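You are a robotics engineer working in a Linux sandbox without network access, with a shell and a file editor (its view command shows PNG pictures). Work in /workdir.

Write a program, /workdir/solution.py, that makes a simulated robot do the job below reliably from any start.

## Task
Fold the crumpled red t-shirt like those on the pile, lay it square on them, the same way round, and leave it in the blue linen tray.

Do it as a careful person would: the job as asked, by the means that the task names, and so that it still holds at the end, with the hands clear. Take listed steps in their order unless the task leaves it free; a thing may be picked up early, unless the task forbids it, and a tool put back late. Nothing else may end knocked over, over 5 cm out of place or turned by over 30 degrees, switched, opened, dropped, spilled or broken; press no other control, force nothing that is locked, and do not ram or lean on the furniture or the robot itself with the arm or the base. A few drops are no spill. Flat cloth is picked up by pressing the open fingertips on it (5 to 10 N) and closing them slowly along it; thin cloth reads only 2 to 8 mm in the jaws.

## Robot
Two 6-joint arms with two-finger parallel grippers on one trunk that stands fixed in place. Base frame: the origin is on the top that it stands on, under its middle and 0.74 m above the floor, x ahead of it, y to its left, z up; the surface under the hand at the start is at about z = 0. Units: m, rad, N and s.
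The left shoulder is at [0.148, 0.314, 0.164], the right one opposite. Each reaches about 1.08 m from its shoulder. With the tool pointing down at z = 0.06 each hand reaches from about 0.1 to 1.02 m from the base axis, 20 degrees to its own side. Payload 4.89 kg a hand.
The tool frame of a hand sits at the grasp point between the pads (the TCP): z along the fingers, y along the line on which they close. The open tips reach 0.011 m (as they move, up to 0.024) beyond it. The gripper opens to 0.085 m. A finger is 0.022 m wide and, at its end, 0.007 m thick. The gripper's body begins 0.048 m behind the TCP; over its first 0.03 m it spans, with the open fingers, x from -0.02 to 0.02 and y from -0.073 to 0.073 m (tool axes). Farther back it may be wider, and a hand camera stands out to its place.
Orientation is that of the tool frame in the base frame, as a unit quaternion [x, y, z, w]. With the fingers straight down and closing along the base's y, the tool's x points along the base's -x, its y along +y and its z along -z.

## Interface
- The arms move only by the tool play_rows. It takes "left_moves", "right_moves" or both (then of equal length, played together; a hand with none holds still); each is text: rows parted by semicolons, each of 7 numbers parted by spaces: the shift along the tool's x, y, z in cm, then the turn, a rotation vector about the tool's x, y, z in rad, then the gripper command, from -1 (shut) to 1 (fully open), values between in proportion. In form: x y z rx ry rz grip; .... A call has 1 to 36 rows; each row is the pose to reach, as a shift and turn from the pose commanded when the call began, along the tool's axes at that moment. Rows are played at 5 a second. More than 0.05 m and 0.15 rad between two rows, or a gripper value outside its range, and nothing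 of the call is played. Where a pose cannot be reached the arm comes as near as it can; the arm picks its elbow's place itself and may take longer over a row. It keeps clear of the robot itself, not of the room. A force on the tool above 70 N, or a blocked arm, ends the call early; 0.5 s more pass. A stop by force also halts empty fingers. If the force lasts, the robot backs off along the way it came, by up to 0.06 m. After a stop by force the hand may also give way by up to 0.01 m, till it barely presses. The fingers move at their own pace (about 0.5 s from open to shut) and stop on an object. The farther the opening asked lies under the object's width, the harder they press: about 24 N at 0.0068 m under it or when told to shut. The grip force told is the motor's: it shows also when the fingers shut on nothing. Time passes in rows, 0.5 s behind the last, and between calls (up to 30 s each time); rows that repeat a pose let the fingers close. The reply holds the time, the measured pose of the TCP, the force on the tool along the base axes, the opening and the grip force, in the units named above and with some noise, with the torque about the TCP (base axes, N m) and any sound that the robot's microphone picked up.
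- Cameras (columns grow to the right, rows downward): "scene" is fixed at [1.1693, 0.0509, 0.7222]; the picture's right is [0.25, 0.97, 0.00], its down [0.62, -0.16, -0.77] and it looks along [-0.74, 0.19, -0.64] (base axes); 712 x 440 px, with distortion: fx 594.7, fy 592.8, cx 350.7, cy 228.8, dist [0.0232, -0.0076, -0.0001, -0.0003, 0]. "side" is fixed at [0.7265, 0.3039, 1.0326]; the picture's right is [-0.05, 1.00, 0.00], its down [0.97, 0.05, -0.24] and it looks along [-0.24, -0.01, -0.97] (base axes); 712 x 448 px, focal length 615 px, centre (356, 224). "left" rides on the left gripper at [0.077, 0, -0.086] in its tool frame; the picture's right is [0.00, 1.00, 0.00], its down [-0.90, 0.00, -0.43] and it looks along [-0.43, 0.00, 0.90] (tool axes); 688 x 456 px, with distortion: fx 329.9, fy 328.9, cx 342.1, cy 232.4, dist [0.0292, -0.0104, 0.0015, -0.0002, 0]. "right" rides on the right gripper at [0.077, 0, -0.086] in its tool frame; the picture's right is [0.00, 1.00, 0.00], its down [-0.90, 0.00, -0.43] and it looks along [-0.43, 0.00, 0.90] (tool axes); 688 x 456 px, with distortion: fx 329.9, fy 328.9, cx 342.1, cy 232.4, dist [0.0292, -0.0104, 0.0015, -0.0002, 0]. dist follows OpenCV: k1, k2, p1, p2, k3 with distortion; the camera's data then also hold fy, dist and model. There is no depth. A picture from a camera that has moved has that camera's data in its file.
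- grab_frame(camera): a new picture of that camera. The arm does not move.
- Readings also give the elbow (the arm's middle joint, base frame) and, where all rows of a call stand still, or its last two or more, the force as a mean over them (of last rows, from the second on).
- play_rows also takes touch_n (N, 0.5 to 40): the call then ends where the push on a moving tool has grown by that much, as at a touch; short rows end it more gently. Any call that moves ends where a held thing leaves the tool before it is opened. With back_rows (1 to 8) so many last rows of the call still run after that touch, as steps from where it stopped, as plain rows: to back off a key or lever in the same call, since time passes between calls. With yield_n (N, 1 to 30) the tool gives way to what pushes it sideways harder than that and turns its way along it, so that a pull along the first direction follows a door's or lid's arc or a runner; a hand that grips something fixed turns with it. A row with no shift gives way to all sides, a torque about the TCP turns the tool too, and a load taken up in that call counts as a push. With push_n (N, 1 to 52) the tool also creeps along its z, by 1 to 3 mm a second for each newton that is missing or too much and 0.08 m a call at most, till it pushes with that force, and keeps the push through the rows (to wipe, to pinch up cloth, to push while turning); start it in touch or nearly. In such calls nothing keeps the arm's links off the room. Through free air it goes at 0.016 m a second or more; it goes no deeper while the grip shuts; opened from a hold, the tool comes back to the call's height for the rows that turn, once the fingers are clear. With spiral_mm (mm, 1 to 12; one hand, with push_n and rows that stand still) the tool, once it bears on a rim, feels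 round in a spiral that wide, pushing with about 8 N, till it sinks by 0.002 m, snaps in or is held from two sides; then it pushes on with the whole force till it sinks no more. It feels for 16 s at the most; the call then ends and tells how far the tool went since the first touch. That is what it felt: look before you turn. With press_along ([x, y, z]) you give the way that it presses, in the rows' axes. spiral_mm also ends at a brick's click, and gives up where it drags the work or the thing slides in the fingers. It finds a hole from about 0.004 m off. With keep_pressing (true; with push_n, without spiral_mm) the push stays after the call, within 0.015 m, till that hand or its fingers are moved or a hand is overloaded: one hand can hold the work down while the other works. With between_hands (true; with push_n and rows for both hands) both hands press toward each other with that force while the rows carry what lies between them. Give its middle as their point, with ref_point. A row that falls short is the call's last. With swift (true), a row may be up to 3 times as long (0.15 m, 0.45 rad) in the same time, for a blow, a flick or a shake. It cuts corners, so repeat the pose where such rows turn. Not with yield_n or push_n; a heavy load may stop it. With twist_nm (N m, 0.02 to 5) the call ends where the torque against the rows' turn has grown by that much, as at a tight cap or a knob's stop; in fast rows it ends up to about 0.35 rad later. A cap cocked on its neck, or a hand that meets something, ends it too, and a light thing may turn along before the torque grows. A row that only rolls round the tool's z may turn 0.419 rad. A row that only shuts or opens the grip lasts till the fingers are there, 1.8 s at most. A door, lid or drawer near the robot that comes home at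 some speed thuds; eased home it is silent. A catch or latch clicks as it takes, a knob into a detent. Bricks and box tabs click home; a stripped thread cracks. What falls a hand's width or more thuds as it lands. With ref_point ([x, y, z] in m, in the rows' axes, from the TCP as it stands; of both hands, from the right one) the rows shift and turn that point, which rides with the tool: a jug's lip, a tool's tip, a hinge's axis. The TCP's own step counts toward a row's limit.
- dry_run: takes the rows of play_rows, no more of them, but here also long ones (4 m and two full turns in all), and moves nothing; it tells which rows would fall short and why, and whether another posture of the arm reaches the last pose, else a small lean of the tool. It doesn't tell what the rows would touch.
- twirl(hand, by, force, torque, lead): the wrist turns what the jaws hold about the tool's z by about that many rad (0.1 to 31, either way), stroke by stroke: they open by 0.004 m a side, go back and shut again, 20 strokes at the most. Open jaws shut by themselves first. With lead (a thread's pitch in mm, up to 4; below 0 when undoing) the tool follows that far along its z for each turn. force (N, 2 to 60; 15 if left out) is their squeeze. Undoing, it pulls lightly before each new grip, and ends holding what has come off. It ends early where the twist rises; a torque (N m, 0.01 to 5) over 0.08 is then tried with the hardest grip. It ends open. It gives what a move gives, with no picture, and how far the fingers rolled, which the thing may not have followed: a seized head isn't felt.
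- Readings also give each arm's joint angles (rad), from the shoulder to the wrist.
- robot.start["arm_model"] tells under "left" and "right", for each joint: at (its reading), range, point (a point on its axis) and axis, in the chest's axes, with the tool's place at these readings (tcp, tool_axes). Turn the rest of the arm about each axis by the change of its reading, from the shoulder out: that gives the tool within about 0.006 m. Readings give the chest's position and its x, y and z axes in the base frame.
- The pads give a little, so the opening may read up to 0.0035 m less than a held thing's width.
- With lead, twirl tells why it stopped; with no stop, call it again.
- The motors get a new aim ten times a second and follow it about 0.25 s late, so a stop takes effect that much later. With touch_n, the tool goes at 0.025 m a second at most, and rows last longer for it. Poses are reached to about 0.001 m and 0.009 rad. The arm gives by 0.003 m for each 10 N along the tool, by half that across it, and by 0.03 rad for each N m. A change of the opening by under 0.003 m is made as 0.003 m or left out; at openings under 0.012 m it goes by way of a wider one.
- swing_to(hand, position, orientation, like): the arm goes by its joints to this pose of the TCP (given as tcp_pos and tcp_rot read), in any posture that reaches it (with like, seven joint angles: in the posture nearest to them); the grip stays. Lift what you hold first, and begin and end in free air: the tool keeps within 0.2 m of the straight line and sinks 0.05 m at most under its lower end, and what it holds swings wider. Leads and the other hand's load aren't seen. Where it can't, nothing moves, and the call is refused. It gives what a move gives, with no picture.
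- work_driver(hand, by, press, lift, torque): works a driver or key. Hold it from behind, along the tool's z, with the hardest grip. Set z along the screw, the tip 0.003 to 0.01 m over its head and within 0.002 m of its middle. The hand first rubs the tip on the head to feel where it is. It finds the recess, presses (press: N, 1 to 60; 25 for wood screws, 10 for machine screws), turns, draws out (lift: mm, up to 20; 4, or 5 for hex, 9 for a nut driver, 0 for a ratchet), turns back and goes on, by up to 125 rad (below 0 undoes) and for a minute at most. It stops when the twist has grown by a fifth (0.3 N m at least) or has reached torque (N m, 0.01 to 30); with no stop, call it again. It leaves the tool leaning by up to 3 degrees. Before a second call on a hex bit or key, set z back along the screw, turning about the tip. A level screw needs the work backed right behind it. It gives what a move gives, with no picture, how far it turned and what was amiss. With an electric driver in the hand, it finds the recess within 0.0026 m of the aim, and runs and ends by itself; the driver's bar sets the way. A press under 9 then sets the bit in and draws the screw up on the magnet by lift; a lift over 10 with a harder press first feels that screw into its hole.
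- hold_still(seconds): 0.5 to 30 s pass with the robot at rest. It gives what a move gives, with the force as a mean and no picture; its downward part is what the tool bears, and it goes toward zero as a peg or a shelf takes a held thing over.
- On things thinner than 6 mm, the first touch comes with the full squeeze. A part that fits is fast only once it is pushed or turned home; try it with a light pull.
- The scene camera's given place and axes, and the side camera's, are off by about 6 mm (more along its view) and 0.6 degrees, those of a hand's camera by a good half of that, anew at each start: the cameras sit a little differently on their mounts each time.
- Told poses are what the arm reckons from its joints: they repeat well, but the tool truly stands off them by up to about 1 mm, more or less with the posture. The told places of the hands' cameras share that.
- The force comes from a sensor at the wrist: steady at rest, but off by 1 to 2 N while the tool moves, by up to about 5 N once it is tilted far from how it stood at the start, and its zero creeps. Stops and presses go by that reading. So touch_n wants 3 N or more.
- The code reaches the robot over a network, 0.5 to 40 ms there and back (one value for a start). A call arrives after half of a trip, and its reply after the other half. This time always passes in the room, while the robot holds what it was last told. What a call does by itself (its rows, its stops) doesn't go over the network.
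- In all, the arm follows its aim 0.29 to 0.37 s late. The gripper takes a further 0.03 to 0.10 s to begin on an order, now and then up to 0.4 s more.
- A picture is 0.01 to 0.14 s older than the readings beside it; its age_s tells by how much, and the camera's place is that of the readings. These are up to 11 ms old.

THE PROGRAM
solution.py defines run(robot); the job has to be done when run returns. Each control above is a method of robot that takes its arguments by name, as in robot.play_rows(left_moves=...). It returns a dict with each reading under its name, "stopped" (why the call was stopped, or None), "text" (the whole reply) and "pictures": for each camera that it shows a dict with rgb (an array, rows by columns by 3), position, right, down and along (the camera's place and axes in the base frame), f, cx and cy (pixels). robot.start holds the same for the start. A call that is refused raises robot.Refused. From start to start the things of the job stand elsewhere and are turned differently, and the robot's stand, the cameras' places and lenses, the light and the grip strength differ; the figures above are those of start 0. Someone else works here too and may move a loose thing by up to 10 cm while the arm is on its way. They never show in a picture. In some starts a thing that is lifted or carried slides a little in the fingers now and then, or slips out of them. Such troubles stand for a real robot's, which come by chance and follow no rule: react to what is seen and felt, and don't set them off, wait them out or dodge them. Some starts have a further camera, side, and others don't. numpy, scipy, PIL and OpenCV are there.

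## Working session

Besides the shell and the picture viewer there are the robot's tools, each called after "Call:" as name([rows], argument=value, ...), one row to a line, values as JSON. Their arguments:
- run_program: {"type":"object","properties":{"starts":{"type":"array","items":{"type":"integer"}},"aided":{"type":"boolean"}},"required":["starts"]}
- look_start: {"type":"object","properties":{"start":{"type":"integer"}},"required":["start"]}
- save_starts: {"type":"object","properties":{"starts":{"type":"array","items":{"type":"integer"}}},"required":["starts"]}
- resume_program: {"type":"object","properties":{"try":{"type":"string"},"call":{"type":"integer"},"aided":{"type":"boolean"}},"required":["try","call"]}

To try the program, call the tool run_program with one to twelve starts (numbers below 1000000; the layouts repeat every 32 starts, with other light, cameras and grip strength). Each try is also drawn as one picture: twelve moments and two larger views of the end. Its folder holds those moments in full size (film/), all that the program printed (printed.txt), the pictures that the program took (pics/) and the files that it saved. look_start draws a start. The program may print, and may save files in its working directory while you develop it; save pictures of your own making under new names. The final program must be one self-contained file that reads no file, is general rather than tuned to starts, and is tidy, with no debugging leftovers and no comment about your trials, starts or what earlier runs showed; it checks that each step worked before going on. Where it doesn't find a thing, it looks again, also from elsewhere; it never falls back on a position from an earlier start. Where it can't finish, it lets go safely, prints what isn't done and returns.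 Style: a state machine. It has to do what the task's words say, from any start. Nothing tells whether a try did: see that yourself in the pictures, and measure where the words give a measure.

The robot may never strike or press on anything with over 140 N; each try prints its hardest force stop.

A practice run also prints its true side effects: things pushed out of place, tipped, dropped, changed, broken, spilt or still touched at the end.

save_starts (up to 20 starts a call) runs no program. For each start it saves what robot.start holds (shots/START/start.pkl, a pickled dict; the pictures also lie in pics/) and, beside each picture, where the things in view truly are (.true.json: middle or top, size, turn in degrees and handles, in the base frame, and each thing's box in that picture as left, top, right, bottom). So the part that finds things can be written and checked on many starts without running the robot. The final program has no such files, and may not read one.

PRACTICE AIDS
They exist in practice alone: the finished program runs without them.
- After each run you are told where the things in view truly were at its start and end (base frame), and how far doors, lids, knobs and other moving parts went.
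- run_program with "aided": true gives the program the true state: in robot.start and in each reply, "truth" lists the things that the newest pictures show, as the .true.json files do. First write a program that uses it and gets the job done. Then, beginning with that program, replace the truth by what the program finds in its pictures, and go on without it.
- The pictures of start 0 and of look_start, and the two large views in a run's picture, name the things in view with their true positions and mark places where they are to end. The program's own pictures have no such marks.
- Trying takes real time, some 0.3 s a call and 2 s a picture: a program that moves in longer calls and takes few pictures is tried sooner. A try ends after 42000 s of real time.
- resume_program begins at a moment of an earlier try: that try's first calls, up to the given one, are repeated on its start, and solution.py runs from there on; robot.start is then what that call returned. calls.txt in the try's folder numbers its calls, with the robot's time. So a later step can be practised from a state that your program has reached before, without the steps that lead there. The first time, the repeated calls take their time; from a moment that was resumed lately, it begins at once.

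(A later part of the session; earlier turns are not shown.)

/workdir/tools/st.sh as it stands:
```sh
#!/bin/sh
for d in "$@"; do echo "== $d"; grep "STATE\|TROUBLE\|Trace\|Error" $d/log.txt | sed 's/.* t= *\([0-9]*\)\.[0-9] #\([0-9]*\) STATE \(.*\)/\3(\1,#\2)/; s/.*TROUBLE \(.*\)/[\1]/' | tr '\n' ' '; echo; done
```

```bash
cd /workdir; cat src/b_eyes.py
```

```text
# ---------------------------------------------------------------- seeing

CELL = 0.0025
CORNER = np.array([-0.4, -0.85])
GRID = CORNER + CELL * np.stack(np.meshgrid(np.arange(620), np.arange(760), indexing="ij"), -1).astype(np.float32)
FINGER = np.array([[x, y, z] for x in (-0.017, 0.017)
                   for y, z in [(0.038, 0.016), (0.06, 0.016), (0.03, -0.05), (0.09, -0.025), (0.09, -0.05)]])


def project(picture, points):
    offset = points - np.float32(picture["position"])
    x, y, depth = (offset @ np.float32(picture[axis]) for axis in ("right", "down", "along"))
    x, y = x / np.maximum(depth, 1e-3), y / np.maximum(depth, 1e-3)
    k1, k2, p1, p2, k3 = np.float32(picture.get("dist", [0] * 5))
    r2 = np.minimum(x * x + y * y, 3)
    gain = 1 + r2 * (k1 + r2 * (k2 + r2 * k3))
    x, y = (x * gain + np.clip(2 * p1 * x * y + p2 * (r2 + 2 * x * x), -0.1, 0.1),
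            y * gain + np.clip(2 * p2 * x * y + p1 * (r2 + 2 * y * y), -0.1, 0.1))
    return np.stack([picture["f"] * x + picture["cx"], picture.get("fy", picture["f"]) * y + picture["cy"]], -1), depth


def sample(image, points, blank=0):
    """Values of a map of the table at points."""
    cells = ((np.asarray(points) - CORNER) / CELL).astype(np.float32)
    rows = cells.reshape(-1, cells.shape[-2] if cells.ndim > 1 else 1, 2)
    values = cv2.remap(image.astype(np.float32, copy=False), rows[..., 1], rows[..., 0], cv2.INTER_LINEAR,
                       borderValue=blank)
    return values.reshape(cells.shape[:-1])


def disc(radius):
    size = 2 * round(radius / CELL) + 1
    return cv2.getStructuringElement(cv2.MORPH_ELLIPSE, (size, size))


def morph(mask, operation, radius):
    return cv2.morphologyEx(mask.astype(np.uint8), operation, disc(radius)) > 0


def distance_to(mask):
    return cv2.distanceTransform((~mask).astype(np.uint8), cv2.DIST_L2, 5) * CELL


def signed_distance(outline):
    """A map of how far inside an outline each place is."""
    mask = np.zeros(GRID.shape[:2], np.uint8)
    cv2.fillPoly(mask, [((outline - CORNER) / CELL)[:, ::-1].round().astype(np.int32)], 1)
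    return distance_to(mask == 0) - distance_to(mask > 0)


def largest(mask):
    """The largest patch of a mask, with its holes filled."""
    patch = np.zeros(mask.shape, np.uint8)
    rings, _ = cv2.findContours(mask.astype(np.uint8), cv2.RETR_EXTERNAL, cv2.CHAIN_APPROX_NONE)
    if rings:
        cv2.drawContours(patch, [max(rings, key=cv2.contourArea)], 0, 1, -1)
    return patch > 0


def area(mask):
    return mask.sum() * CELL ** 2


def box(half):
    return np.array([[1, 1], [-1, 1], [-1, -1], [1, -1]]) * half


def inner_points(outline, step):
    """A lattice of points that fills an outline."""
    low, high = outline.min(0), outline.max(0)
    counts = np.ceil((high - low) / step)
    axes = [a + (np.arange(n) + 0.5) / n * (b - a) for a, b, n in zip(low, high, counts)]
    ring = outline.astype(np.float32)
    return np.array([p for p in itertools.product(*axes) if cv2.pointPolygonTest(ring, p, False) > 0])


def rim_points(outline, step):
    """Points all along an outline."""
    return np.vstack([np.linspace(a, b, math.ceil(length(b - a) / step), endpoint=False)
                      for a, b in zip(outline, np.roll(outline, -1, 0))])


def cover_points(outline):
    return np.vstack([inner_points(outline, 0.07), rim_points(outline, 0.05)])


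def fit(points, evidence, guesses, blur=0.006):
    """The frame, at or near one of the guesses, in which the points gather the most evidence."""
    coarse, fine = (cv2.GaussianBlur(evidence.astype(np.float32), (0, 0), width / CELL) for width in (0.02, blur))

    def descend(image, start, reach):
        return minimize(lambda p: -sample(image, Frame(p[:2], p[2]).world(points)).mean(), start, method="Nelder-Mead",
                        options=dict(initial_simplex=start + reach * np.diag([1, 1, 3, 0])[:, :3],
                                     xatol=reach / 30, fatol=1, maxfev=150))

    rough = sorted((descend(coarse, np.r_[g.origin, g.angle], 0.04) for g in guesses), key=lambda r: r.fun)
    best = min((descend(fine, r.x, 0.012) for r in rough[:3]), key=lambda r: r.fun)
    return Frame(best.x[:2], best.x[2])


class View:
    """A hand camera's picture in colours relative to the table's, and the part that the robot leaves clear."""

    def __init__(self, picture, hand, arms):
        self.picture = picture
        rgb = cv2.GaussianBlur(picture["rgb"].astype(np.float32), (0, 0), 0.7)
        clear = np.ones(rgb.shape[:2], np.uint8)
        for arm in HANDS:
            spheres = arm_shape(arm, arms.pose[arm][None])[0][0][:-10 if arm == hand else None]
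            pixels, depth = project(picture, spheres)
            for (u, v), z, radius in zip(pixels, depth, RADII):
                if z > 0.07:
                    stretch = math.hypot(picture["f"], u - picture["cx"], v - picture["cy"])
                    if stretch < 2.2 * picture["f"]:
                        cv2.circle(clear, (int(u), int(v)), int(stretch * (radius + 0.012) / z), 0, -1)
        turn = attitude(arms.pose[hand][None])[0]
        for side in (1, -1):
            corners = arms.point(hand) + turn.apply(FINGER * [1, side, 1] - FINGERTIP * UP)
            cv2.fillConvexPoly(clear, cv2.convexHull(project(picture, corners)[0].astype(np.int32)), 0)
        pixels = rgb[clear > 0][::7]
        low, high = np.percentile(pixels.min(1), [80, 95])
        white = pixels[(pixels.min(1) >= low) & (pixels.min(1) <= high)].mean(0)
        self.layers = np.dstack([rgb / white, clear]).astype(np.float32)

    def from_above(self, height):
        pixels, depth = project(self.picture, np.dstack([GRID, np.full(GRID.shape[:2], height, np.float32)]))
        layers = cv2.remap(self.layers, pixels.astype(np.float32), None, cv2.INTER_LINEAR)
        return layers[..., :3], (layers[..., 3] > 0.99) & (depth > 0.05)


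class Plan:
    """What some views show of a level plane, as maps."""

    def __init__(self, views, height):
        shape = GRID.shape[:2]
        self.seen, self.blue, self.yellow, unlike = (np.zeros(shape, bool) for _ in range(4))
        self.light = np.zeros(shape, np.float32)
        for view in views:
            colour, clear = view.from_above(height)
            r, g, b = np.moveaxis(colour, -1, 0)
            self.seen |= clear
            self.blue |= clear & (b - r > 0.35 * b + 0.03) & (b > 1.2 * g)
            yellow = clear & (r - b > 0.4 * r + 0.1) & (g > 0.68 * r)
            self.yellow |= yellow
            unlike |= clear & ~yellow & (r - (g + b) / 2 < 0.22 * r + 0.015)
            self.light = np.maximum(self.light, colour.min(-1) * clear)
        self.red = morph(self.seen & ~unlike, cv2.MORPH_OPEN, 0.003)
        self.yellow = morph(self.yellow, cv2.MORPH_OPEN, 0.005)


def find_tray(views, last=None):
    """The tray's frame: blue along its rim, red inside and nothing of either around it."""
    plan = Plan(views, TRAY_RIM)
    rim = plan.blue & (distance_to(plan.red) < 0.04) & (distance_to(plan.light > 0.6) < 0.04)
    patch = largest(morph(rim, cv2.MORPH_DILATE, 0.04)) & rim
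    if area(patch) < (0.003 if last is None else 0.0002):
        raise Trouble("the tray is not in sight")
    near = np.minimum(distance_to(patch), distance_to(plan.yellow & (distance_to(patch) < 0.25))) < 0.2
    if last is not None:
        near |= outside_box(last.local(GRID), TRAY_HALF) < 0.02
    pile = plan.red & near
    evidence = 2.0 * (plan.blue | plan.yellow) + 0.3 * pile - (plan.seen & ~plan.blue & ~pile)
    guesses = [Frame(GRID[mask].mean(0), angle) for mask in (patch, pile, plan.yellow & near) if mask.any()
               for angle in np.arange(4) * PI / 4]
    if last is not None:
        guesses = [last] + [guess for guess in guesses if length(guess.origin - last.origin) < 0.13]
    tray = fit(inner_points(box(TRAY_HALF), 0.008), evidence, guesses, 0.004)
    return tray, sample(plan.seen, tray.world(inner_points(box(TRAY_HALF + 0.02), 0.02))).mean()


def find_pile(views, tray):
    """The frame of the pile's top shirt, whose x points away from the collar."""
    plan = Plan(views, PILE_TOP)
    top = largest(plan.red & (outside_box(tray.local(GRID), TRAY_HALF) < 0.02))
    points = inner_points(PILE_OUTLINE, 0.006)
    return fit(points, 2.0 * top - plan.seen, [tray, Frame(tray.origin, tray.angle + PI)], 0.004)


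def find_table(views, tray):
    """The table's frame and half size, from the straight lines where its pale top ends."""
    plan = Plan(views, 0.0)
    light = cv2.GaussianBlur(plan.light, (0, 0), 1.5)
    slope = np.dstack(np.gradient(light))
    plain = morph(plan.seen & ~plan.red & ~plan.blue, cv2.MORPH_ERODE, 0.012)
    edge = plain & (length(slope) > 0.022) & (light > 0.5) & (outside_box(tray.local(GRID), TRAY_HALF) > 0.005)
    points, outward, weight = GRID[edge], bearing(-slope[edge]), length(slope[edge])
    pale = GRID[largest(morph(light > 0.65, cv2.MORPH_OPEN, 0.02))]
    best = (-1,)
    for angle in tray.angle + np.arange(-0.3, 0.3, 0.01):
        score, limits = 0, []
        for normal in angle + np.arange(4) * PI / 2:
            facing = np.abs(wrap(outward - normal)) < 0.35
            least = max(tray.origin @ unit(normal) + 0.14, *(base[:2] @ unit(normal) + 0.04 for base in BASES.values()))
            votes, bins = np.histogram(points[facing] @ unit(normal), np.arange(least, 1.2, 0.004),
                                       weights=weight[facing])
            votes = np.convolve(votes, [1, 2, 1], "same")
            score += votes.max()
            limits.append(bins[votes.argmax()] + 0.002 if votes.max() > 15 else None)
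        best = max(best, (score, angle, limits))
    _, angle, limits = best
    far, left, near, right = (limit or np.percentile(pale @ unit(angle + k * PI / 2), 99.5)
                              for k, limit in enumerate(limits))
    return Frame([0, 0], angle).moved([(far - near) / 2, (left - right) / 2]), np.array([far + near, left + right]) / 2


def symmetric(half):
    return np.vstack([half, np.flip(half, 0) * [1, -1]])


# The flat shirt: x from the hem toward the collar, y to the left of that.
HALF_OUTLINE = np.array([(0, 0.233), (0.406, 0.24), (0.387, 0.292), (0.503, 0.375), (0.603, 0.208), (0.65, 0.075),
                         (0.632, 0.03)])
OUTLINE = symmetric(HALF_OUTLINE)
COVER = cover_points(OUTLINE)
INSIDE = signed_distance(OUTLINE)
SHIRT_LENGTH, SHOULDER = OUTLINE[:, 0].max(), 0.625
SIDE_FOLD = PILE_HALF[1]
PILE_OUTLINE = symmetric(np.array([PILE_HALF, (-0.15, 0.143), (-0.186, 0.073), (-0.172, 0.03)]))
# The hem's corners and the sleeves' tips, by kind and side: the place and the way that it points.
CORNERS = {(kind, side): (HALF_OUTLINE[k] * [1, side], side * way) for side in (1, -1)
           for kind, k, way in [("hem", 0, 0.75 * PI), ("sleeve", 3, 0.435 * PI)]}
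PRINT = np.array([0.465, 0.0])
INSET = 0.02
HOLDS = [place - INSET * unit(bearing(place - COVER.mean(0))) for place in rim_points(OUTLINE, 0.035)]


def folded_outline(side, hem):
    """The outline with one side folded in, from the collar to a line across the body."""
    rest = OUTLINE[5:] * [1, side]
    rest[-1, 0] = hem
    return np.vstack([[(hem, side * SIDE_FOLD), (SHOULDER, side * SIDE_FOLD)], rest])


def grasp_place(corner):
    place, way = CORNERS[corner]
    return place - INSET * unit(way)


class Cloth:
    """The loose shirt as it lies on the table."""

    def __init__(self, views, room):
        plan = Plan(views, 0.006)
        self.bare = (room.on_table(GRID) > 0.005) & (room.off_tray(GRID) > 0.01)
        self.known = plan.seen & self.bare
        red = morph(plan.red & (room.on_table(GRID) > -0.02) & (room.off_tray(GRID) > 0.01), cv2.MORPH_CLOSE, 0.003)
        self.mask = largest(red)
        self.area = area(self.mask)
        if self.area < 0.004:
            raise Trouble("the shirt is not in sight")
        self.print = plan.yellow & self.mask
        self.face_up = area(self.print) > 0.001
        self.lettered = area(morph(self.mask, cv2.MORPH_ERODE, 0.04) & ~plan.red & (plan.light > 0.45)) > 0.00015
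        self.centre = GRID[self.mask].mean(0)
        self.clear = self.known & ~self.mask
        self.hidden = area(morph(self.mask, cv2.MORPH_DILATE, 0.01) & self.bare & ~plan.seen)
        rim = self.mask & ~morph(self.mask, cv2.MORPH_ERODE, CELL) & (distance_to(self.clear) < 0.006)
        self.rim = GRID[rim].astype(float)
        self.evidence = 1.0 * self.mask - self.clear

    def match(self, outline, angles):
        """The frame in which an outline covers the cloth best, and their intersection over union."""
        points = inner_points(outline, 0.01)
        middle = points.mean(0)
        frame = fit(points - middle, self.evidence, [Frame(self.centre, angle) for angle in angles]).moved(-middle)
        size = cv2.contourArea(outline.astype(np.float32))
        both, bare = (sample(mask, frame.world(points)).mean() * size for mask in (self.mask, self.clear))
        return frame, both / (area(self.mask & self.known) + bare)

    def align(self, frame, points):
        """The frame near a given one that puts points on the cloth's rim, and how far they then are from it."""
        distance = np.abs(distance_to(self.mask) - distance_to(~self.mask))
        middle = points.mean(0)
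        frame = fit(points - middle, np.exp(-distance / 0.012) * self.known, [frame.moved(middle)], CELL).moved(-middle)
        places = frame.world(points)
        return frame, np.where(sample(self.known, places) > 0.5, sample(distance, places), np.nan)

    def doubled(self, ends):
        """Fits a shirt that is doubled along a line near the ends that it was held by.

        Returns the intersection over union, that line's frame on the flat shirt and on the table, and
        how much of each layer is gathered in pleats along it.
        """
        line = Frame(ends.mean(0), bearing(ends[1] - ends[0]))
        line = Frame(line.origin, line.angle + PI * (line.local(self.centre)[1] < 0))
        points = GRID[::5, ::5][(self.mask | self.clear & (distance_to(self.mask) < 0.2))[::5, ::5]]
        mask = sample(self.mask, points) > 0.5

        def frames(held, change):
            return (Frame(held.world([0, change[0]]), held.angle + change[1]),
                    Frame(line.world(change[2:4]), line.angle + change[4]), abs(change[5]))

        def misfit(change, held):
            held, fold, pleats = frames(held, change)
            local = fold.local(points)
            depth = np.maximum(*(sample(INSIDE, held.world((local + [0, pleats]) * [1, flip]), -1) for flip in (1, -1)))
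            cover = np.clip(0.5 + np.minimum(depth, local[:, 1]) / 0.03, 0, 1)
            return (3 * np.sum((change * [1, 0.3, 1, 0.5, 0.3, 0.7]) ** 2)
                    - cover[mask].sum() / (mask.sum() + cover[~mask].sum()))

        start, span = np.array([0, 0, 0, -0.02, 0, 0.05]), min(length(ends[1] - ends[0]), 0.75)
        holds = [Frame((p + q) / 2, bearing(q - p)) for p, q in itertools.permutations(HOLDS, 2)
                 if p[1] > 0 and abs(length(q - p) - span) < 0.035]
        simplex = start + np.diag([0.03, 0.08, 0.03, 0.03, 0.08, 0.04, 0])[:, :6]
        fits = [(minimize(misfit, start, (held,), "Nelder-Mead", options=dict(initial_simplex=simplex, maxfev=170)), held)
                for held in sorted(holds, key=lambda held: misfit(start, held))[:8]]
        if not fits:
            return 0, None, None, 0
        best, held = min(fits, key=lambda pair: pair[0].fun)
        return (-best.fun, *frames(held, best.x))

    def as_laid(self, ends):
        """Places for the fingers on the corners that lie open after the shirt was laid down doubled."""
        likeness, held, fold, pleats = self.doubled(ends)
        if likeness < 0.72:
            return {}
        mirror = int(np.sign(held.local(PRINT)[1]))
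        apex = max(CORNERS, key=lambda corner: abs(held.local(CORNERS[corner][0])[1]))
        grasps = {}
        for (kind, side), (place, way) in CORNERS.items():
            x, y = held.local(place)
            point = fold.world([x, max(abs(y) - pleats, 0)])
            if (kind, side) == apex:
                grasps[kind, side * mirror] = self.grasp_near(point, fold.angle + np.sign(y) * (way - held.angle), 0.09)
            elif length(ends - point).min() < 0.1:
                end = ends[length(ends - point).argmin()]
                grasps[kind, side * mirror] = self.grasp_near(end, bearing(end - ends.mean(0)), 0.09)
        return grasps

    def grasp_near(self, place, way, radius=0.06):
        """A place for the fingers just inside the cloth's point that sticks out that way near a place."""
        near = self.rim[length(self.rim - place) < radius]
        if not len(near):
            return None
        tip = near[((near - place) @ unit(way) - 0.25 * length(near - place)).argmax()]
        inward = GRID[self.mask & (length(GRID - tip) < 0.04)].mean(0) - tip
        return tip + INSET * inward / length(inward)

    def tips(self):
        """Points of the outline with the way that they point, those that stick out the most first."""
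        core = morph(self.mask, cv2.MORPH_OPEN, 0.0225)
        height = sample(distance_to(core if core.any() else self.mask) * (distance_to(self.print) > 0.06), self.rim)
        found = []
        for k in np.argsort(-height):
            if all(length(self.rim[k] - place) > 0.06 for place, _ in found):
                inward = GRID[self.mask & (length(GRID - self.rim[k]) < 0.04)].mean(0) - self.rim[k]
                found.append((self.rim[k], bearing(-inward)))
            if len(found) == 6:
                break
        return found

    def edge(self, frame, start, way):
        """How far the cloth goes from a point of a frame along a direction of it, over a strip some centimetres wide."""
        along = np.arange(0, 0.5, CELL / 2)
        across = np.array([-way[1], way[0]]) * np.linspace(-0.015, 0.015, 5)[:, None, None]
        inside = sample(self.mask, frame.world(np.add(start, along[:, None] * way + across))) > 0.5
        return np.median(along[inside.argmin(1)])

    def squared(self, frame, side, stations):
        """The frame, near a given one, that fits the crease of a folded side and the collar's top; the crease's bulge."""
        widths = np.array([self.edge(frame, (x, 0), (0, side)) for x in stations])
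        slope, width = np.polyfit(stations, widths, 1)
        frame = Frame(frame.world([0, side * (width - SIDE_FOLD)]), frame.angle + side * math.atan(slope))
        top = 0.55 + max(self.edge(frame, (0.55, y), (1, 0)) for y in np.array([0.08, 0.06, -0.06, -0.08]))
        return frame.moved([top - SHIRT_LENGTH, 0]), np.abs(widths - np.polyval([slope, width], stations)).max()
```

View /workdir/start0/pics/000_scene.png

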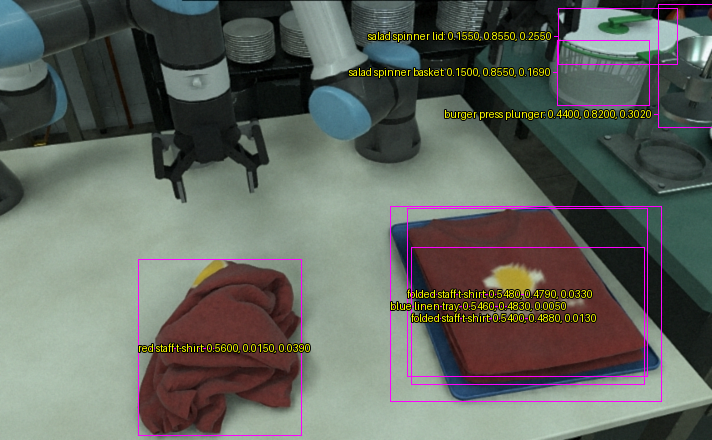

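```bash
cd /workdir; tools/st.sh runs/009_start*; ls runs/009_start3 | tr '\n' ' '; echo; sed -n '/STATE spread/,/STATE check/p' runs/009_start3/log.txt | cut -c1-230 | tail -90
```

```text
== runs/009_start12
survey(0,#0) pull_out(4,#5) trail(18,#12) take_far_end(26,#14) lay_open(47,#24) assess(56,#29) spread(59,#32) fold_hem(86,#39) measure(103,#47) fetch_tray(106,#50) [fetch_tray the tray does not go where it is pushed] recover(156,#80) 
== runs/009_start2
survey(0,#0) pull_out(4,#5) trail(14,#12) take_far_end(21,#14) trail(36,#24) take_far_end(42,#26) lay_open(60,#36) assess(69,#41) spread(72,#44) fold_hem(98,#51) spread(100,#54) pull_out(100,#54) trail(109,#58) take_far_end(116,#60) lay_open(136,#70) assess(145,#75) spread(148,#78) fold_hem(172,#85) measure(192,#93) fetch_tray(195,#96) [fetch_tray the arms cannot make the move] recover(221,#113) 
== runs/009_start21
survey(0,#0) pull_out(4,#5) trail(18,#12) take_far_end(25,#14) trail(39,#24) take_far_end(46,#26) lay_open(65,#36) assess(73,#41) spread(77,#44) assess(101,#51) spread(104,#54) fold_hem(126,#61) measure(144,#69) fetch_tray(147,#72) drape(160,#79) [drape the arms cannot take the shirt to the pile] recover(160,#79) 
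== runs/009_start3
survey(0,#0) pull_out(4,#5) trail(15,#12) take_far_end(22,#14) trail(36,#24) take_far_end(42,#26) lay_open(57,#36) assess(65,#41) spread(68,#44) fold_hem(96,#51) spread(100,#54) fold_hem(125,#61) measure(143,#69) fetch_tray(145,#72) drape(161,#79) check(183,#86) finish(185,#89) 
c012_pull_out.jpg c014_trail.jpg c016_take_far_end.jpg c019_take_far_end.jpg c022_take_far_end.jpg c024_take_far_end.jpg c026_trail.jpg c028_take_far_end.jpg c031_take_far_end.jpg c034_take_far_end.jpg c036_take_far_end.jpg c038_lay_open.jpg c040_lay_open.jpg c048_spread.jpg c050_spread.jpg c058_spread.jpg c060_spread.jpg c068_fold_hem.jpg c083_drape.jpg c085_drape.jpg calls.txt d01_pile.jpg d02_table.jpg d03_pull_out.jpg d04_take_far_end.jpg d05_take_far_end.jpg d06_spread.jpg d07_spread.jpg d08_fold_hem.jpg d09_pile.jpg d10_drape.jpg d11_check.jpg film film.png log.txt pics printed.txt r003_survey0.jpg r003_survey0.pkl r003_survey1.jpg r003_survey1.pkl r005_survey0.jpg r005_survey0.pkl r054_fold_hem0.jpg r054_fold_hem0.pkl r054_fold_hem1.jpg r054_fold_hem1.pkl r064_fold_hem0.jpg r064_fold_hem0.pkl r064_fold_hem1.jpg r064_fold_hem1.pkl r072_measure0.jpg r072_measure0.pkl r072_measure1.jpg r072_measure1.pkl r074_fetch_tray0.jpg r074_fetch_tray0.pkl r079_fetch_tray0.jpg r079_fetch_tray0.pkl r089_check0.jpg r089_check0.pkl r089_check1.jpg r089_check1.pkl r091_finish0.jpg r091_finish0.pkl r096_finish0.jpg r096_finish0.pkl s000_survey.pkl s005_pull_out.pkl s012_trail.pkl s014_take_far_end.pkl s024_trail.pkl s026_take_far_end.pkl s036_lay_open.pkl s041_assess.pkl s044_spread.pkl s051_fold_hem.pkl s054_spread.pkl s061_fold_hem.pkl s069_measure.pkl s072_fetch_tray.pkl s079_drape.pkl s086_check.pkl s089_finish.pkl solution.py 
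 2057s t= 68.7 #44 STATE spread
 2101s t= 76.1 #45   play  | [0.361, 0.266, 0.027] F[-1.6, 0.1, 7.5] g0.0428 | [0.757, 0.076, 0.026] F[-0.3, -0.9, 2.4] g0.0428
 2386s t= 82.5 #46   play push_n | [0.362, 0.266, 0.029] F[0.4, -0.8, 7.2] g0.0067 | [0.757, 0.076, 0.028] F[-0.7, -1.0, 7.0] g0.0032
 2627s t= 89.2 #47   play  | [0.517, 0.451, 0.618] F[-1.8, -0.8, 0.2] g0.0036 | [0.096, 0.188, 0.746] F[1.3, -1.8, -2.8] g0.0032
 2855s t= 95.3 #49   play  | [0.755, 0.037, 0.034] F[-0.3, -1.2, 2.7] g0.0036 | [0.274, -0.089, 0.036] F[1.3, -1.2, 3.2] g0.0032
 2914s t= 96.9 #51   play  | [0.757, 0.036, 0.142] F[-0.1, 0.0, -0.2] g0.0424 | [0.273, -0.091, 0.141] F[-0.4, 0.4, 0.6] g0.0433
 2914s t= 96.9 #51 STATE fold_hem
 2949s t=100.5 #52   play  | [0.44, 0.177, 0.579] F[0.4, 0.6, 0.2] g0.0853 | [0.441, -0.276, 0.58] F[-0.8, 0.8, -0.6] g0.0853
 2951s t=100.5 #53     truth open 0.61 neck [0.223, -0.158, 0.002] own [[0.638, 0.295, 0.009], [0.752, -0.002, 0.014], [0.265, -0.079, 0.02], [0.22, 0.19, 0.015]] top 0.052
 2953s t=100.5 #54   cloth area 0.201 hidden 0.0000 up False letters False at [0.446, 0.014]
 2953s t=100.5 #54   match (0.796,0.102,-155.8) iou 0.780
 2953s t=100.5 #54   edge from [0.06, 0.0] way (0, 1): 0.011
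 2953s t=100.5 #54   edge from [0.18, 0.0] way (0, 1): 0.099
 2953s t=100.5 #54   edge from [0.3, 0.0] way (0, 1): 0.120
 2953s t=100.5 #54   edge from [0.42, 0.0] way (0, 1): 0.128
 2953s t=100.5 #54   edge from [0.54, 0.0] way (0, 1): 0.141
 2953s t=100.5 #54   edge from [0.55, 0.08] way (1, 0): 0.116
 2953s t=100.5 #54   edge from [0.55, 0.06] way (1, 0): 0.116
 2953s t=100.5 #54   edge from [0.55, -0.06] way (1, 0): 0.081
 2953s t=100.5 #54   edge from [0.55, -0.08] way (1, 0): 0.079
 2953s t=100.5 #54   squared (0.736,0.197,-142.2) bulge 0.031
 2953s t=100.5 #54 STATE spread
 2988s t=105.6 #55   play  | [0.63, 0.265, 0.026] F[0.1, 0.1, -0.2] g0.0433 | [0.24, 0.188, 0.026] F[-1.0, -0.5, 6.6] g0.0433
 3231s t=112.0 #56   play push_n | [0.631, 0.264, 0.026] F[0.8, -0.4, 6.6] g0.0036 | [0.24, 0.188, 0.028] F[0.3, 1.4, 7.5] g0.0048
 3419s t=117.9 #57   play  | [0.924, 0.122, 0.602] F[-0.7, -2.6, -2.0] g0.0036 | [0.8, -0.355, 0.744] F[-1.6, -3.8, -0.5] g0.0032
 3625s t=124.1 #59   play  | [0.485, 0.242, 0.033] F[-1.2, 0.5, 4.1] g0.0032 | [0.48, -0.262, 0.036] F[-2.0, 0.2, 4.1] g0.0032
 3674s t=125.8 #61   play  | [0.483, 0.242, 0.142] F[-0.3, 0.1, -0.2] g0.0424 | [0.483, -0.263, 0.142] F[-0.7, -0.1, 0.2] g0.0424
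 3674s t=125.8 #61 STATE fold_hem
 3689s t=128.9 #62   play  | [0.48, 0.137, 0.579] F[0.0, 0.3, 0.2] g0.0853 | [0.481, -0.316, 0.58] F[-0.7, 0.4, -0.5] g0.0853
 3690s t=128.9 #63     truth open 0.69 neck [0.442, -0.329, 0.002] own [[0.474, 0.255, 0.022], [0.795, 0.192, 0.011], [0.752, -0.362, 0.004], [0.478, -0.277, 0.033]] top 0.04
 3692s t=128.9 #64   cloth area 0.232 hidden 0.0000 up False letters False at [0.546, -0.069]
 3692s t=128.9 #64   match (0.566,0.246,-104.8) iou 0.907
 3692s t=128.9 #64   edge from [0.06, 0.0] way (0, -1): 0.144
 3692s t=128.9 #64   edge from [0.18, 0.0] way (0, -1): 0.143
 3692s t=128.9 #64   edge from [0.3, 0.0] way (0, -1): 0.145
 3692s t=128.9 #64   edge from [0.42, 0.0] way (0, -1): 0.138
 3692s t=128.9 #64   edge from [0.54, 0.0] way (0, -1): 0.126
 3692s t=128.9 #64   edge from [0.55, 0.08] way (1, 0): 0.058
 3692s t=128.9 #64   edge from [0.55, 0.06] way (1, 0): 0.059
 3692s t=128.9 #64   edge from [0.55, -0.06] way (1, 0): 0.061
 3692s t=128.9 #64   edge from [0.55, -0.08] way (1, 0): 0.051
 3692s t=128.9 #64   squared (0.569,0.286,-102.9) bulge 0.006
 3692s t=128.9 #64   edge from [0.07, 0.0] way (0, 1): 0.240
 3692s t=128.9 #64   edge from [0.12, -0.123] way (-1, 0): 0.076
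 3692s t=128.9 #64   edge from [0.12, 0.2] way (-1, 0): 0.070
 3717s t=132.4 #65   play  | [0.436, 0.251, 0.027] F[-0.8, 0.2, 4.6] g0.0433 | [0.74, 0.175, 0.027] F[-1.0, -1.4, 6.5] g0.0433
 3930s t=138.8 #66   play push_n | [0.436, 0.251, 0.029] F[0.5, -0.7, 7.7] g0.0067 | [0.74, 0.175, 0.029] F[-1.7, -1.7, 7.5] g0.0053
 4027s t=141.9 #67   play  | [0.358, -0.173, 0.041] F[-0.3, 0.4, 3.0] g0.0063 | [0.676, -0.24, 0.039] F[0.7, 0.4, 3.0] g0.0032
 4080s t=143.4 #69   play  | [0.358, -0.174, 0.147] F[-0.1, 0.2, -0.9] g0.0424 | [0.674, -0.239, 0.149] F[-0.1, 0.2, 0.2] g0.0424
 4080s t=143.4 #69 STATE measure
 4093s t=145.6 #70   play  | [0.548, -0.052, 0.45] F[0.4, 0.0, -0.2] g0.0853 | [0.548, -0.425, 0.449] F[-0.2, -0.3, -0.3] g0.0853
 4095s t=145.6 #71     truth open 0.42 neck [0.429, -0.325, 0.002] own [[0.395, -0.201, 0.044], [0.696, -0.197, 0.015], [0.758, -0.356, 0.003], [0.476, -0.264, 0.039]] top 0.049
 4097s t=145.6 #72   cloth area 0.140 hidden 0.0000 up False letters False at [0.532, -0.186]
 4097s t=145.6 #72   match (0.616,0.272,-108.8) iou 0.912
 4097s t=145.6 #72   edge from [0.36, 0.0] way (0, -1): 0.150
 4097s t=145.6 #72   edge from [0.42, 0.0] way (0, -1): 0.147
 4097s t=145.6 #72   edge from [0.48, 0.0] way (0, -1): 0.144
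 4097s t=145.6 #72   edge from [0.54, 0.0] way (0, -1): 0.134
 4097s t=145.6 #72   edge from [0.55, 0.08] way (1, 0): 0.096
 4097s t=145.6 #72   edge from [0.55, 0.06] way (1, 0): 0.098
 4097s t=145.6 #72   edge from [0.55, -0.06] way (1, 0): 0.092
 4097s t=145.6 #72   edge from [0.55, -0.08] way (1, 0): 0.094
 4097s t=145.6 #72   squared (0.578,0.288,-103.8) bulge 0.003
 4097s t=145.6 #72   edge from [0.45, -0.1] way (-1, 0): 0.155
 4097s t=145.6 #72   edge from [0.45, 0.1] way (-1, 0): 0.152
 4097s t=145.6 #72   edge from [0.52, 0.0] way (0, -1): 0.141
 4097s t=145.6 #72   edge from [0.328, 0.0] way (0, -1): 0.141
 4097s t=145.6 #72 STATE fetch_tray
 4109s t=149.0 #73   play  | [0.626, 0.501, 0.528] F[-0.5, 0.1, 0.0] g0.0853 | [0.406, -0.42, 0.446] F[0.5, -0.1, 1.2] g0.0853
 4110s t=149.0 #74   tray (0.627,0.522,2.2) seen 1.00
 4121s t=152.3 #75   play  | [0.64, 0.692, 0.065] F[-0.9, -1.2, -1.7] g0.0853 | [0.406, -0.42, 0.446] F[0.2, -0.3, 1.3] g0.0853
 4132s t=155.1 #76   play touch_n | [0.639, 0.702, 0.015] F[-1.0, -0.4, -1.5] g0.0853 | [0.406, -0.42, 0.446] F[0.1, -0.1, 1.2] g0.0853
 4164s t=159.8 #77   play  | [0.652, 0.376, 0.201] F[-1.4, -1.1, -2.1] g0.0853 | [0.406, -0.42, 0.446] F[0.2, 0.0, 1.2] g0.0853
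 4170s t=161.5 #78   play  | [0.64, 0.202, 0.528] F[-0.5, 0.2, 0.0] g0.0853 | [0.407, -0.42, 0.445] F[-0.5, 0.2, 1.1] g0.0853
 4174s t=161.5 #79   tray (0.636,0.217,1.7) seen 1.00
 4174s t=161.5 #79   pile (0.644,0.221,3.4)
 4174s t=161.5 #79 STATE drape
 4211s t=165.4 #80   play  | [0.377, 0.012, 0.032] F[0.0, 0.0, 2.2] g0.0424 | [0.351, -0.18, 0.033] F[0.4, -1.6, 8.3] g0.0428
 4470s t=171.8 #81   play push_n | [0.378, 0.011, 0.033] F[1.5, -0.3, 7.0] g0.0032 | [0.351, -0.181, 0.032] F[0.7, -2.0, 7.9] g0.0027
 4686s t=176.5 #82   play  | [0.804, 0.159, 0.571] F[-0.1, -0.7, -0.4] g0.0027 | [0.597, 0.133, 0.572] F[0.1, -3.1, -0.6] g0.0023
 4936s t=181.5 #84   play  | [0.816, 0.104, 0.088] F[-0.6, 1.0, 0.0] g0.0027 | [0.609, 0.092, 0.086] F[0.2, -0.7, 0.0] g0.0023
 4983s t=183.0 #86   play  | [0.816, 0.105, 0.197] F[-0.3, -0.1, -0.8] g0.0428 | [0.609, 0.09, 0.196] F[-0.2, -0.8, -0.4] g0.0424
 4983s t=183.0 #86 STATE check
```

```bash
cd /workdir; sed -n '/STATE fetch_tray/,$p' runs/009_start12/log.txt | cut -c1-250 | head -50; echo; sed -n '/STATE fetch_tray/,$p' runs/009_start2/log.txt | cut -c1-250 | head -50
```

```text
 3150s t=106.1 #50 STATE fetch_tray
 3160s t=108.6 #51   play  | [0.573, 0.462, 0.531] F[-1.6, -0.2, -0.3] g0.0848 | [0.407, -0.421, 0.444] F[-0.8, -0.1, -0.1] g0.0853
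 3163s t=108.6 #52   tray (0.573,0.483,0.1) seen 1.00
 3177s t=111.9 #53   play  | [0.595, 0.653, 0.065] F[-0.9, -0.3, 0.7] g0.0848 | [0.406, -0.42, 0.444] F[-0.7, -0.8, 0.2] g0.0853
 3189s t=114.6 #54   play touch_n | [0.593, 0.661, 0.024] F[-0.5, 0.3, -0.6] g0.0848 | [0.406, -0.421, 0.446] F[-1.0, -0.5, 0.1] g0.0853 STOP stopped in row 3 (left hand): the force on the tool changed by as much as was as
 3195s t=116.0 #55   play  | [0.593, 0.619, 0.136] F[-1.3, 0.3, -0.6] g0.0848 | [0.406, -0.421, 0.446] F[-1.1, -0.4, 0.3] g0.0853
 3202s t=117.6 #56   play  | [0.573, 0.464, 0.528] F[-0.3, -0.6, -0.2] g0.0848 | [0.407, -0.42, 0.444] F[-1.3, 0.0, 0.5] g0.0853
 3204s t=117.6 #57   tray (0.573,0.481,-0.0) seen 1.00
 3215s t=120.0 #58   play  | [0.594, 0.654, 0.064] F[-1.3, -0.7, 0.4] g0.0848 | [0.407, -0.42, 0.444] F[-1.2, 0.0, 0.5] g0.0853
 3227s t=122.5 #59   play touch_n | [0.594, 0.665, 0.026] F[-1.4, 0.5, -0.1] g0.0848 | [0.407, -0.42, 0.444] F[-1.2, -0.2, 0.6] g0.0853 STOP stopped in row 3 (left hand): the force on the tool changed by as much as was as
 3235s t=124.1 #60   play  | [0.594, 0.623, 0.138] F[-1.0, 0.0, -0.1] g0.0848 | [0.407, -0.42, 0.444] F[-1.3, -0.1, 0.6] g0.0853
 3241s t=125.7 #61   play  | [0.573, 0.462, 0.529] F[-0.5, -0.6, -0.2] g0.0848 | [0.407, -0.42, 0.445] F[-0.9, -0.5, 0.8] g0.0853
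 3243s t=125.7 #62   tray (0.573,0.482,180.0) seen 1.00
 3251s t=128.1 #63   play  | [0.592, 0.662, 0.064] F[-0.3, 0.6, -0.2] g0.0848 | [0.407, -0.42, 0.445] F[-0.6, -0.6, 0.5] g0.0853
 3260s t=130.5 #64   play touch_n | [0.593, 0.672, 0.028] F[-1.3, 0.4, -0.3] g0.0848 | [0.406, -0.42, 0.444] F[-1.1, -0.5, 0.4] g0.0853 STOP stopped in row 3 (left hand): the force on the tool changed by as much as was as
 3268s t=132.0 #65   play  | [0.593, 0.63, 0.141] F[-0.7, 0.0, -0.2] g0.0848 | [0.406, -0.42, 0.444] F[-1.1, -0.6, 0.4] g0.0853
 3277s t=134.3 #66   play  | [0.574, 0.46, 0.527] F[0.3, 0.0, -0.6] g0.0848 | [0.407, -0.42, 0.445] F[-1.2, -0.6, 0.1] g0.0853
 3279s t=134.3 #67   tray (0.573,0.483,0.3) seen 1.00
 3292s t=137.5 #68   play  | [0.593, 0.672, 0.065] F[-0.7, 0.1, 0.0] g0.0848 | [0.407, -0.42, 0.445] F[-1.1, -0.6, 0.4] g0.0853
 3304s t=139.9 #69   play touch_n | [0.592, 0.68, 0.031] F[-1.6, -0.9, 1.6] g0.0848 | [0.407, -0.42, 0.445] F[-1.1, -0.4, 0.1] g0.0853 STOP stopped in row 3 (left hand): the force on the tool changed by as much as was as
 3310s t=141.4 #70   play  | [0.592, 0.638, 0.143] F[-0.6, 0.3, 0.0] g0.0848 | [0.407, -0.42, 0.445] F[-1.1, -0.8, 0.1] g0.0853
 3317s t=143.0 #71   play  | [0.573, 0.462, 0.528] F[-0.3, 0.5, -1.2] g0.0848 | [0.406, -0.42, 0.445] F[-1.5, -0.4, 0.2] g0.0853
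 3319s t=143.0 #72   tray (0.573,0.481,180.0) seen 1.00
 3329s t=145.4 #73   play  | [0.592, 0.676, 0.064] F[-0.3, 0.3, -0.4] g0.0848 | [0.407, -0.42, 0.445] F[-0.9, -0.6, 0.3] g0.0853
 3337s t=147.0 #74   play touch_n | [0.593, 0.679, 0.048] F[-1.3, -1.1, -0.8] g0.0848 | [0.407, -0.42, 0.445] F[-1.0, -0.4, 0.6] g0.0853 STOP stopped in row 2 (left hand): the force on the tool changed by as much as was as
 3343s t=148.4 #75   play  | [0.593, 0.638, 0.162] F[-0.9, 1.1, -0.1] g0.0848 | [0.406, -0.42, 0.445] F[-1.1, -0.5, 0.4] g0.0853
 3349s t=149.9 #76   play  | [0.573, 0.462, 0.529] F[0.3, -0.3, -0.6] g0.0848 | [0.406, -0.419, 0.444] F[-0.4, -1.5, 0.8] g0.0853
 3351s t=149.9 #77   tray (0.573,0.481,-0.0) seen 1.00
 3362s t=152.2 #78   play  | [0.59, 0.665, 0.062] F[-0.6, 1.3, -0.5] g0.0848 | [0.406, -0.419, 0.444] F[-0.5, -1.3, 0.8] g0.0853
 3373s t=154.6 #79   play touch_n | [0.592, 0.676, 0.03] F[-1.0, -0.1, 1.2] g0.0848 | [0.406, -0.419, 0.444] F[-0.5, -1.2, 0.6] g0.0853 STOP stopped in row 3 (left hand): the force on the tool changed by as much as was as
 3381s t=156.2 #80   play  | [0.593, 0.635, 0.143] F[-1.1, -0.3, -0.7] g0.0848 | [0.406, -0.419, 0.444] F[-0.6, -1.1, 0.8] g0.0853
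 3381s t=156.2 #80 TROUBLE fetch_tray the tray does not go where it is pushed
 3381s t=156.2 #80 STATE recover
 3381s t=156.2 #80 END

 5615s t=195.4 #96 STATE fetch_tray
 5623s t=197.9 #97   play  | [0.56, 0.468, 0.529] F[0.2, 0.5, 0.5] g0.0852 | [0.408, -0.42, 0.444] F[0.4, -0.1, -1.0] g0.0848
 5625s t=197.9 #98   tray (0.559,0.489,1.5) seen 1.00
 5633s t=200.2 #99   play  | [0.575, 0.66, 0.066] F[-0.2, -0.4, -1.7] g0.0852 | [0.408, -0.42, 0.444] F[0.4, 0.4, -1.8] g0.0848
 5642s t=202.8 #100   play touch_n | [0.574, 0.667, 0.027] F[-0.1, -0.8, -1.0] g0.0852 | [0.408, -0.42, 0.444] F[0.5, 0.4, -1.6] g0.0848 STOP stopped in row 3 (left hand): the force on the tool changed by as much as was as
 5649s t=204.3 #101   play  | [0.575, 0.626, 0.139] F[-0.1, -0.2, -2.2] g0.0852 | [0.407, -0.42, 0.444] F[0.3, 0.5, -1.8] g0.0848
 5655s t=205.9 #102   play  | [0.559, 0.469, 0.529] F[-0.3, 0.2, 0.5] g0.0852 | [0.406, -0.42, 0.445] F[0.3, 0.1, -0.9] g0.0848
 5656s t=205.9 #103   tray (0.558,0.489,1.6) seen 1.00
 5664s t=208.2 #104   play  | [0.573, 0.663, 0.064] F[0.4, -1.4, -1.5] g0.0852 | [0.406, -0.42, 0.445] F[0.5, -0.1, -1.3] g0.0848
 5673s t=210.6 #105   play touch_n | [0.573, 0.673, 0.028] F[0.0, -0.4, -1.4] g0.0852 | [0.406, -0.42, 0.445] F[0.5, 0.0, -1.1] g0.0848 STOP stopped in row 3 (left hand): the force on the tool changed by as much as was as
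 5678s t=212.1 #106   play  | [0.574, 0.632, 0.141] F[0.0, 0.1, -2.1] g0.0852 | [0.406, -0.42, 0.445] F[0.4, -0.1, -1.3] g0.0848
 5684s t=213.7 #107   play  | [0.558, 0.47, 0.529] F[0.1, 0.4, -0.2] g0.0852 | [0.406, -0.42, 0.446] F[1.0, 0.6, -1.4] g0.0848
 5686s t=213.7 #108   tray (0.559,0.488,1.7) seen 1.00
 5695s t=216.1 #109   play  | [0.571, 0.669, 0.063] F[-1.3, -1.0, -1.4] g0.0852 | [0.406, -0.42, 0.446] F[0.9, 0.4, -1.4] g0.0848
 5704s t=218.5 #110   play touch_n | [0.573, 0.678, 0.031] F[-0.1, -0.9, -1.8] g0.0852 | [0.406, -0.42, 0.446] F[0.9, 0.6, -1.3] g0.0848 STOP stopped in row 3 (left hand): the force on the tool changed by as much as was as
 5710s t=219.9 #111   play  | [0.574, 0.637, 0.143] F[0.0, -0.4, -2.4] g0.0852 | [0.406, -0.42, 0.446] F[0.9, 0.7, -1.4] g0.0848
 5715s t=221.6 #112   play  | [0.559, 0.469, 0.529] F[-0.4, 0.0, 0.1] g0.0852 | [0.406, -0.42, 0.445] F[1.1, 0.4, -1.0] g0.0848
 5717s t=221.6 #113   tray (0.558,0.489,1.6) seen 1.00
 5717s t=221.6 #113 TROUBLE fetch_tray the arms cannot make the move
 5717s t=221.6 #113 STATE recover
 5717s t=221.6 #113 END
```

```bash
cd /workdir; rm -f view/o.jpg; cat tools/dm.py; python3 tools/dm.py 3 640 runs/009_start3/c058_spread.jpg runs/009_start3/c060_spread.jpg runs/009_start3/c068_fold_hem.jpg runs/009_start3/c083_drape.jpg runs/009_start3/c085_drape.jpg runs/009_start3/d10_drape.jpg; ls runs/009_start3/film | head -30
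```

```text
import sys,glob,cv2,numpy as np
# dm.py cols width files...  montage without gamma
import os; sys.argv=sys.argv[:3]+[f for f in sys.argv[3:] if os.path.exists(f)]
cols,w=int(sys.argv[1]),int(sys.argv[2]); ims=[cv2.imread(f) for f in sys.argv[3:]]; h=int(w*ims[0].shape[0]/ims[0].shape[1])
ims=[cv2.resize(i,(w,h),interpolation=cv2.INTER_AREA) for i in ims]
for i,f in zip(ims,sys.argv[3:]): cv2.putText(i,f.split('/')[-2].split('start')[-1]+' '+f.split('/')[-1][:3],(3,h-5),0,0.42,(0,255,255),1)
ims+=[ims[0]*0]*(-len(ims)%cols)
cv2.imwrite('/workdir/view/o.jpg',np.vstack([np.hstack(ims[i:i+cols]) for i in range(0,len(ims),cols)]),[1,88])
00_0s.png
01_22s.png
02_28s.png
03_43s.png
04_54s.png
05_61s.png
06_89s.png
07_95s.png
08_118s.png
09_142s.png
10_172s.png
11_201s.png
```

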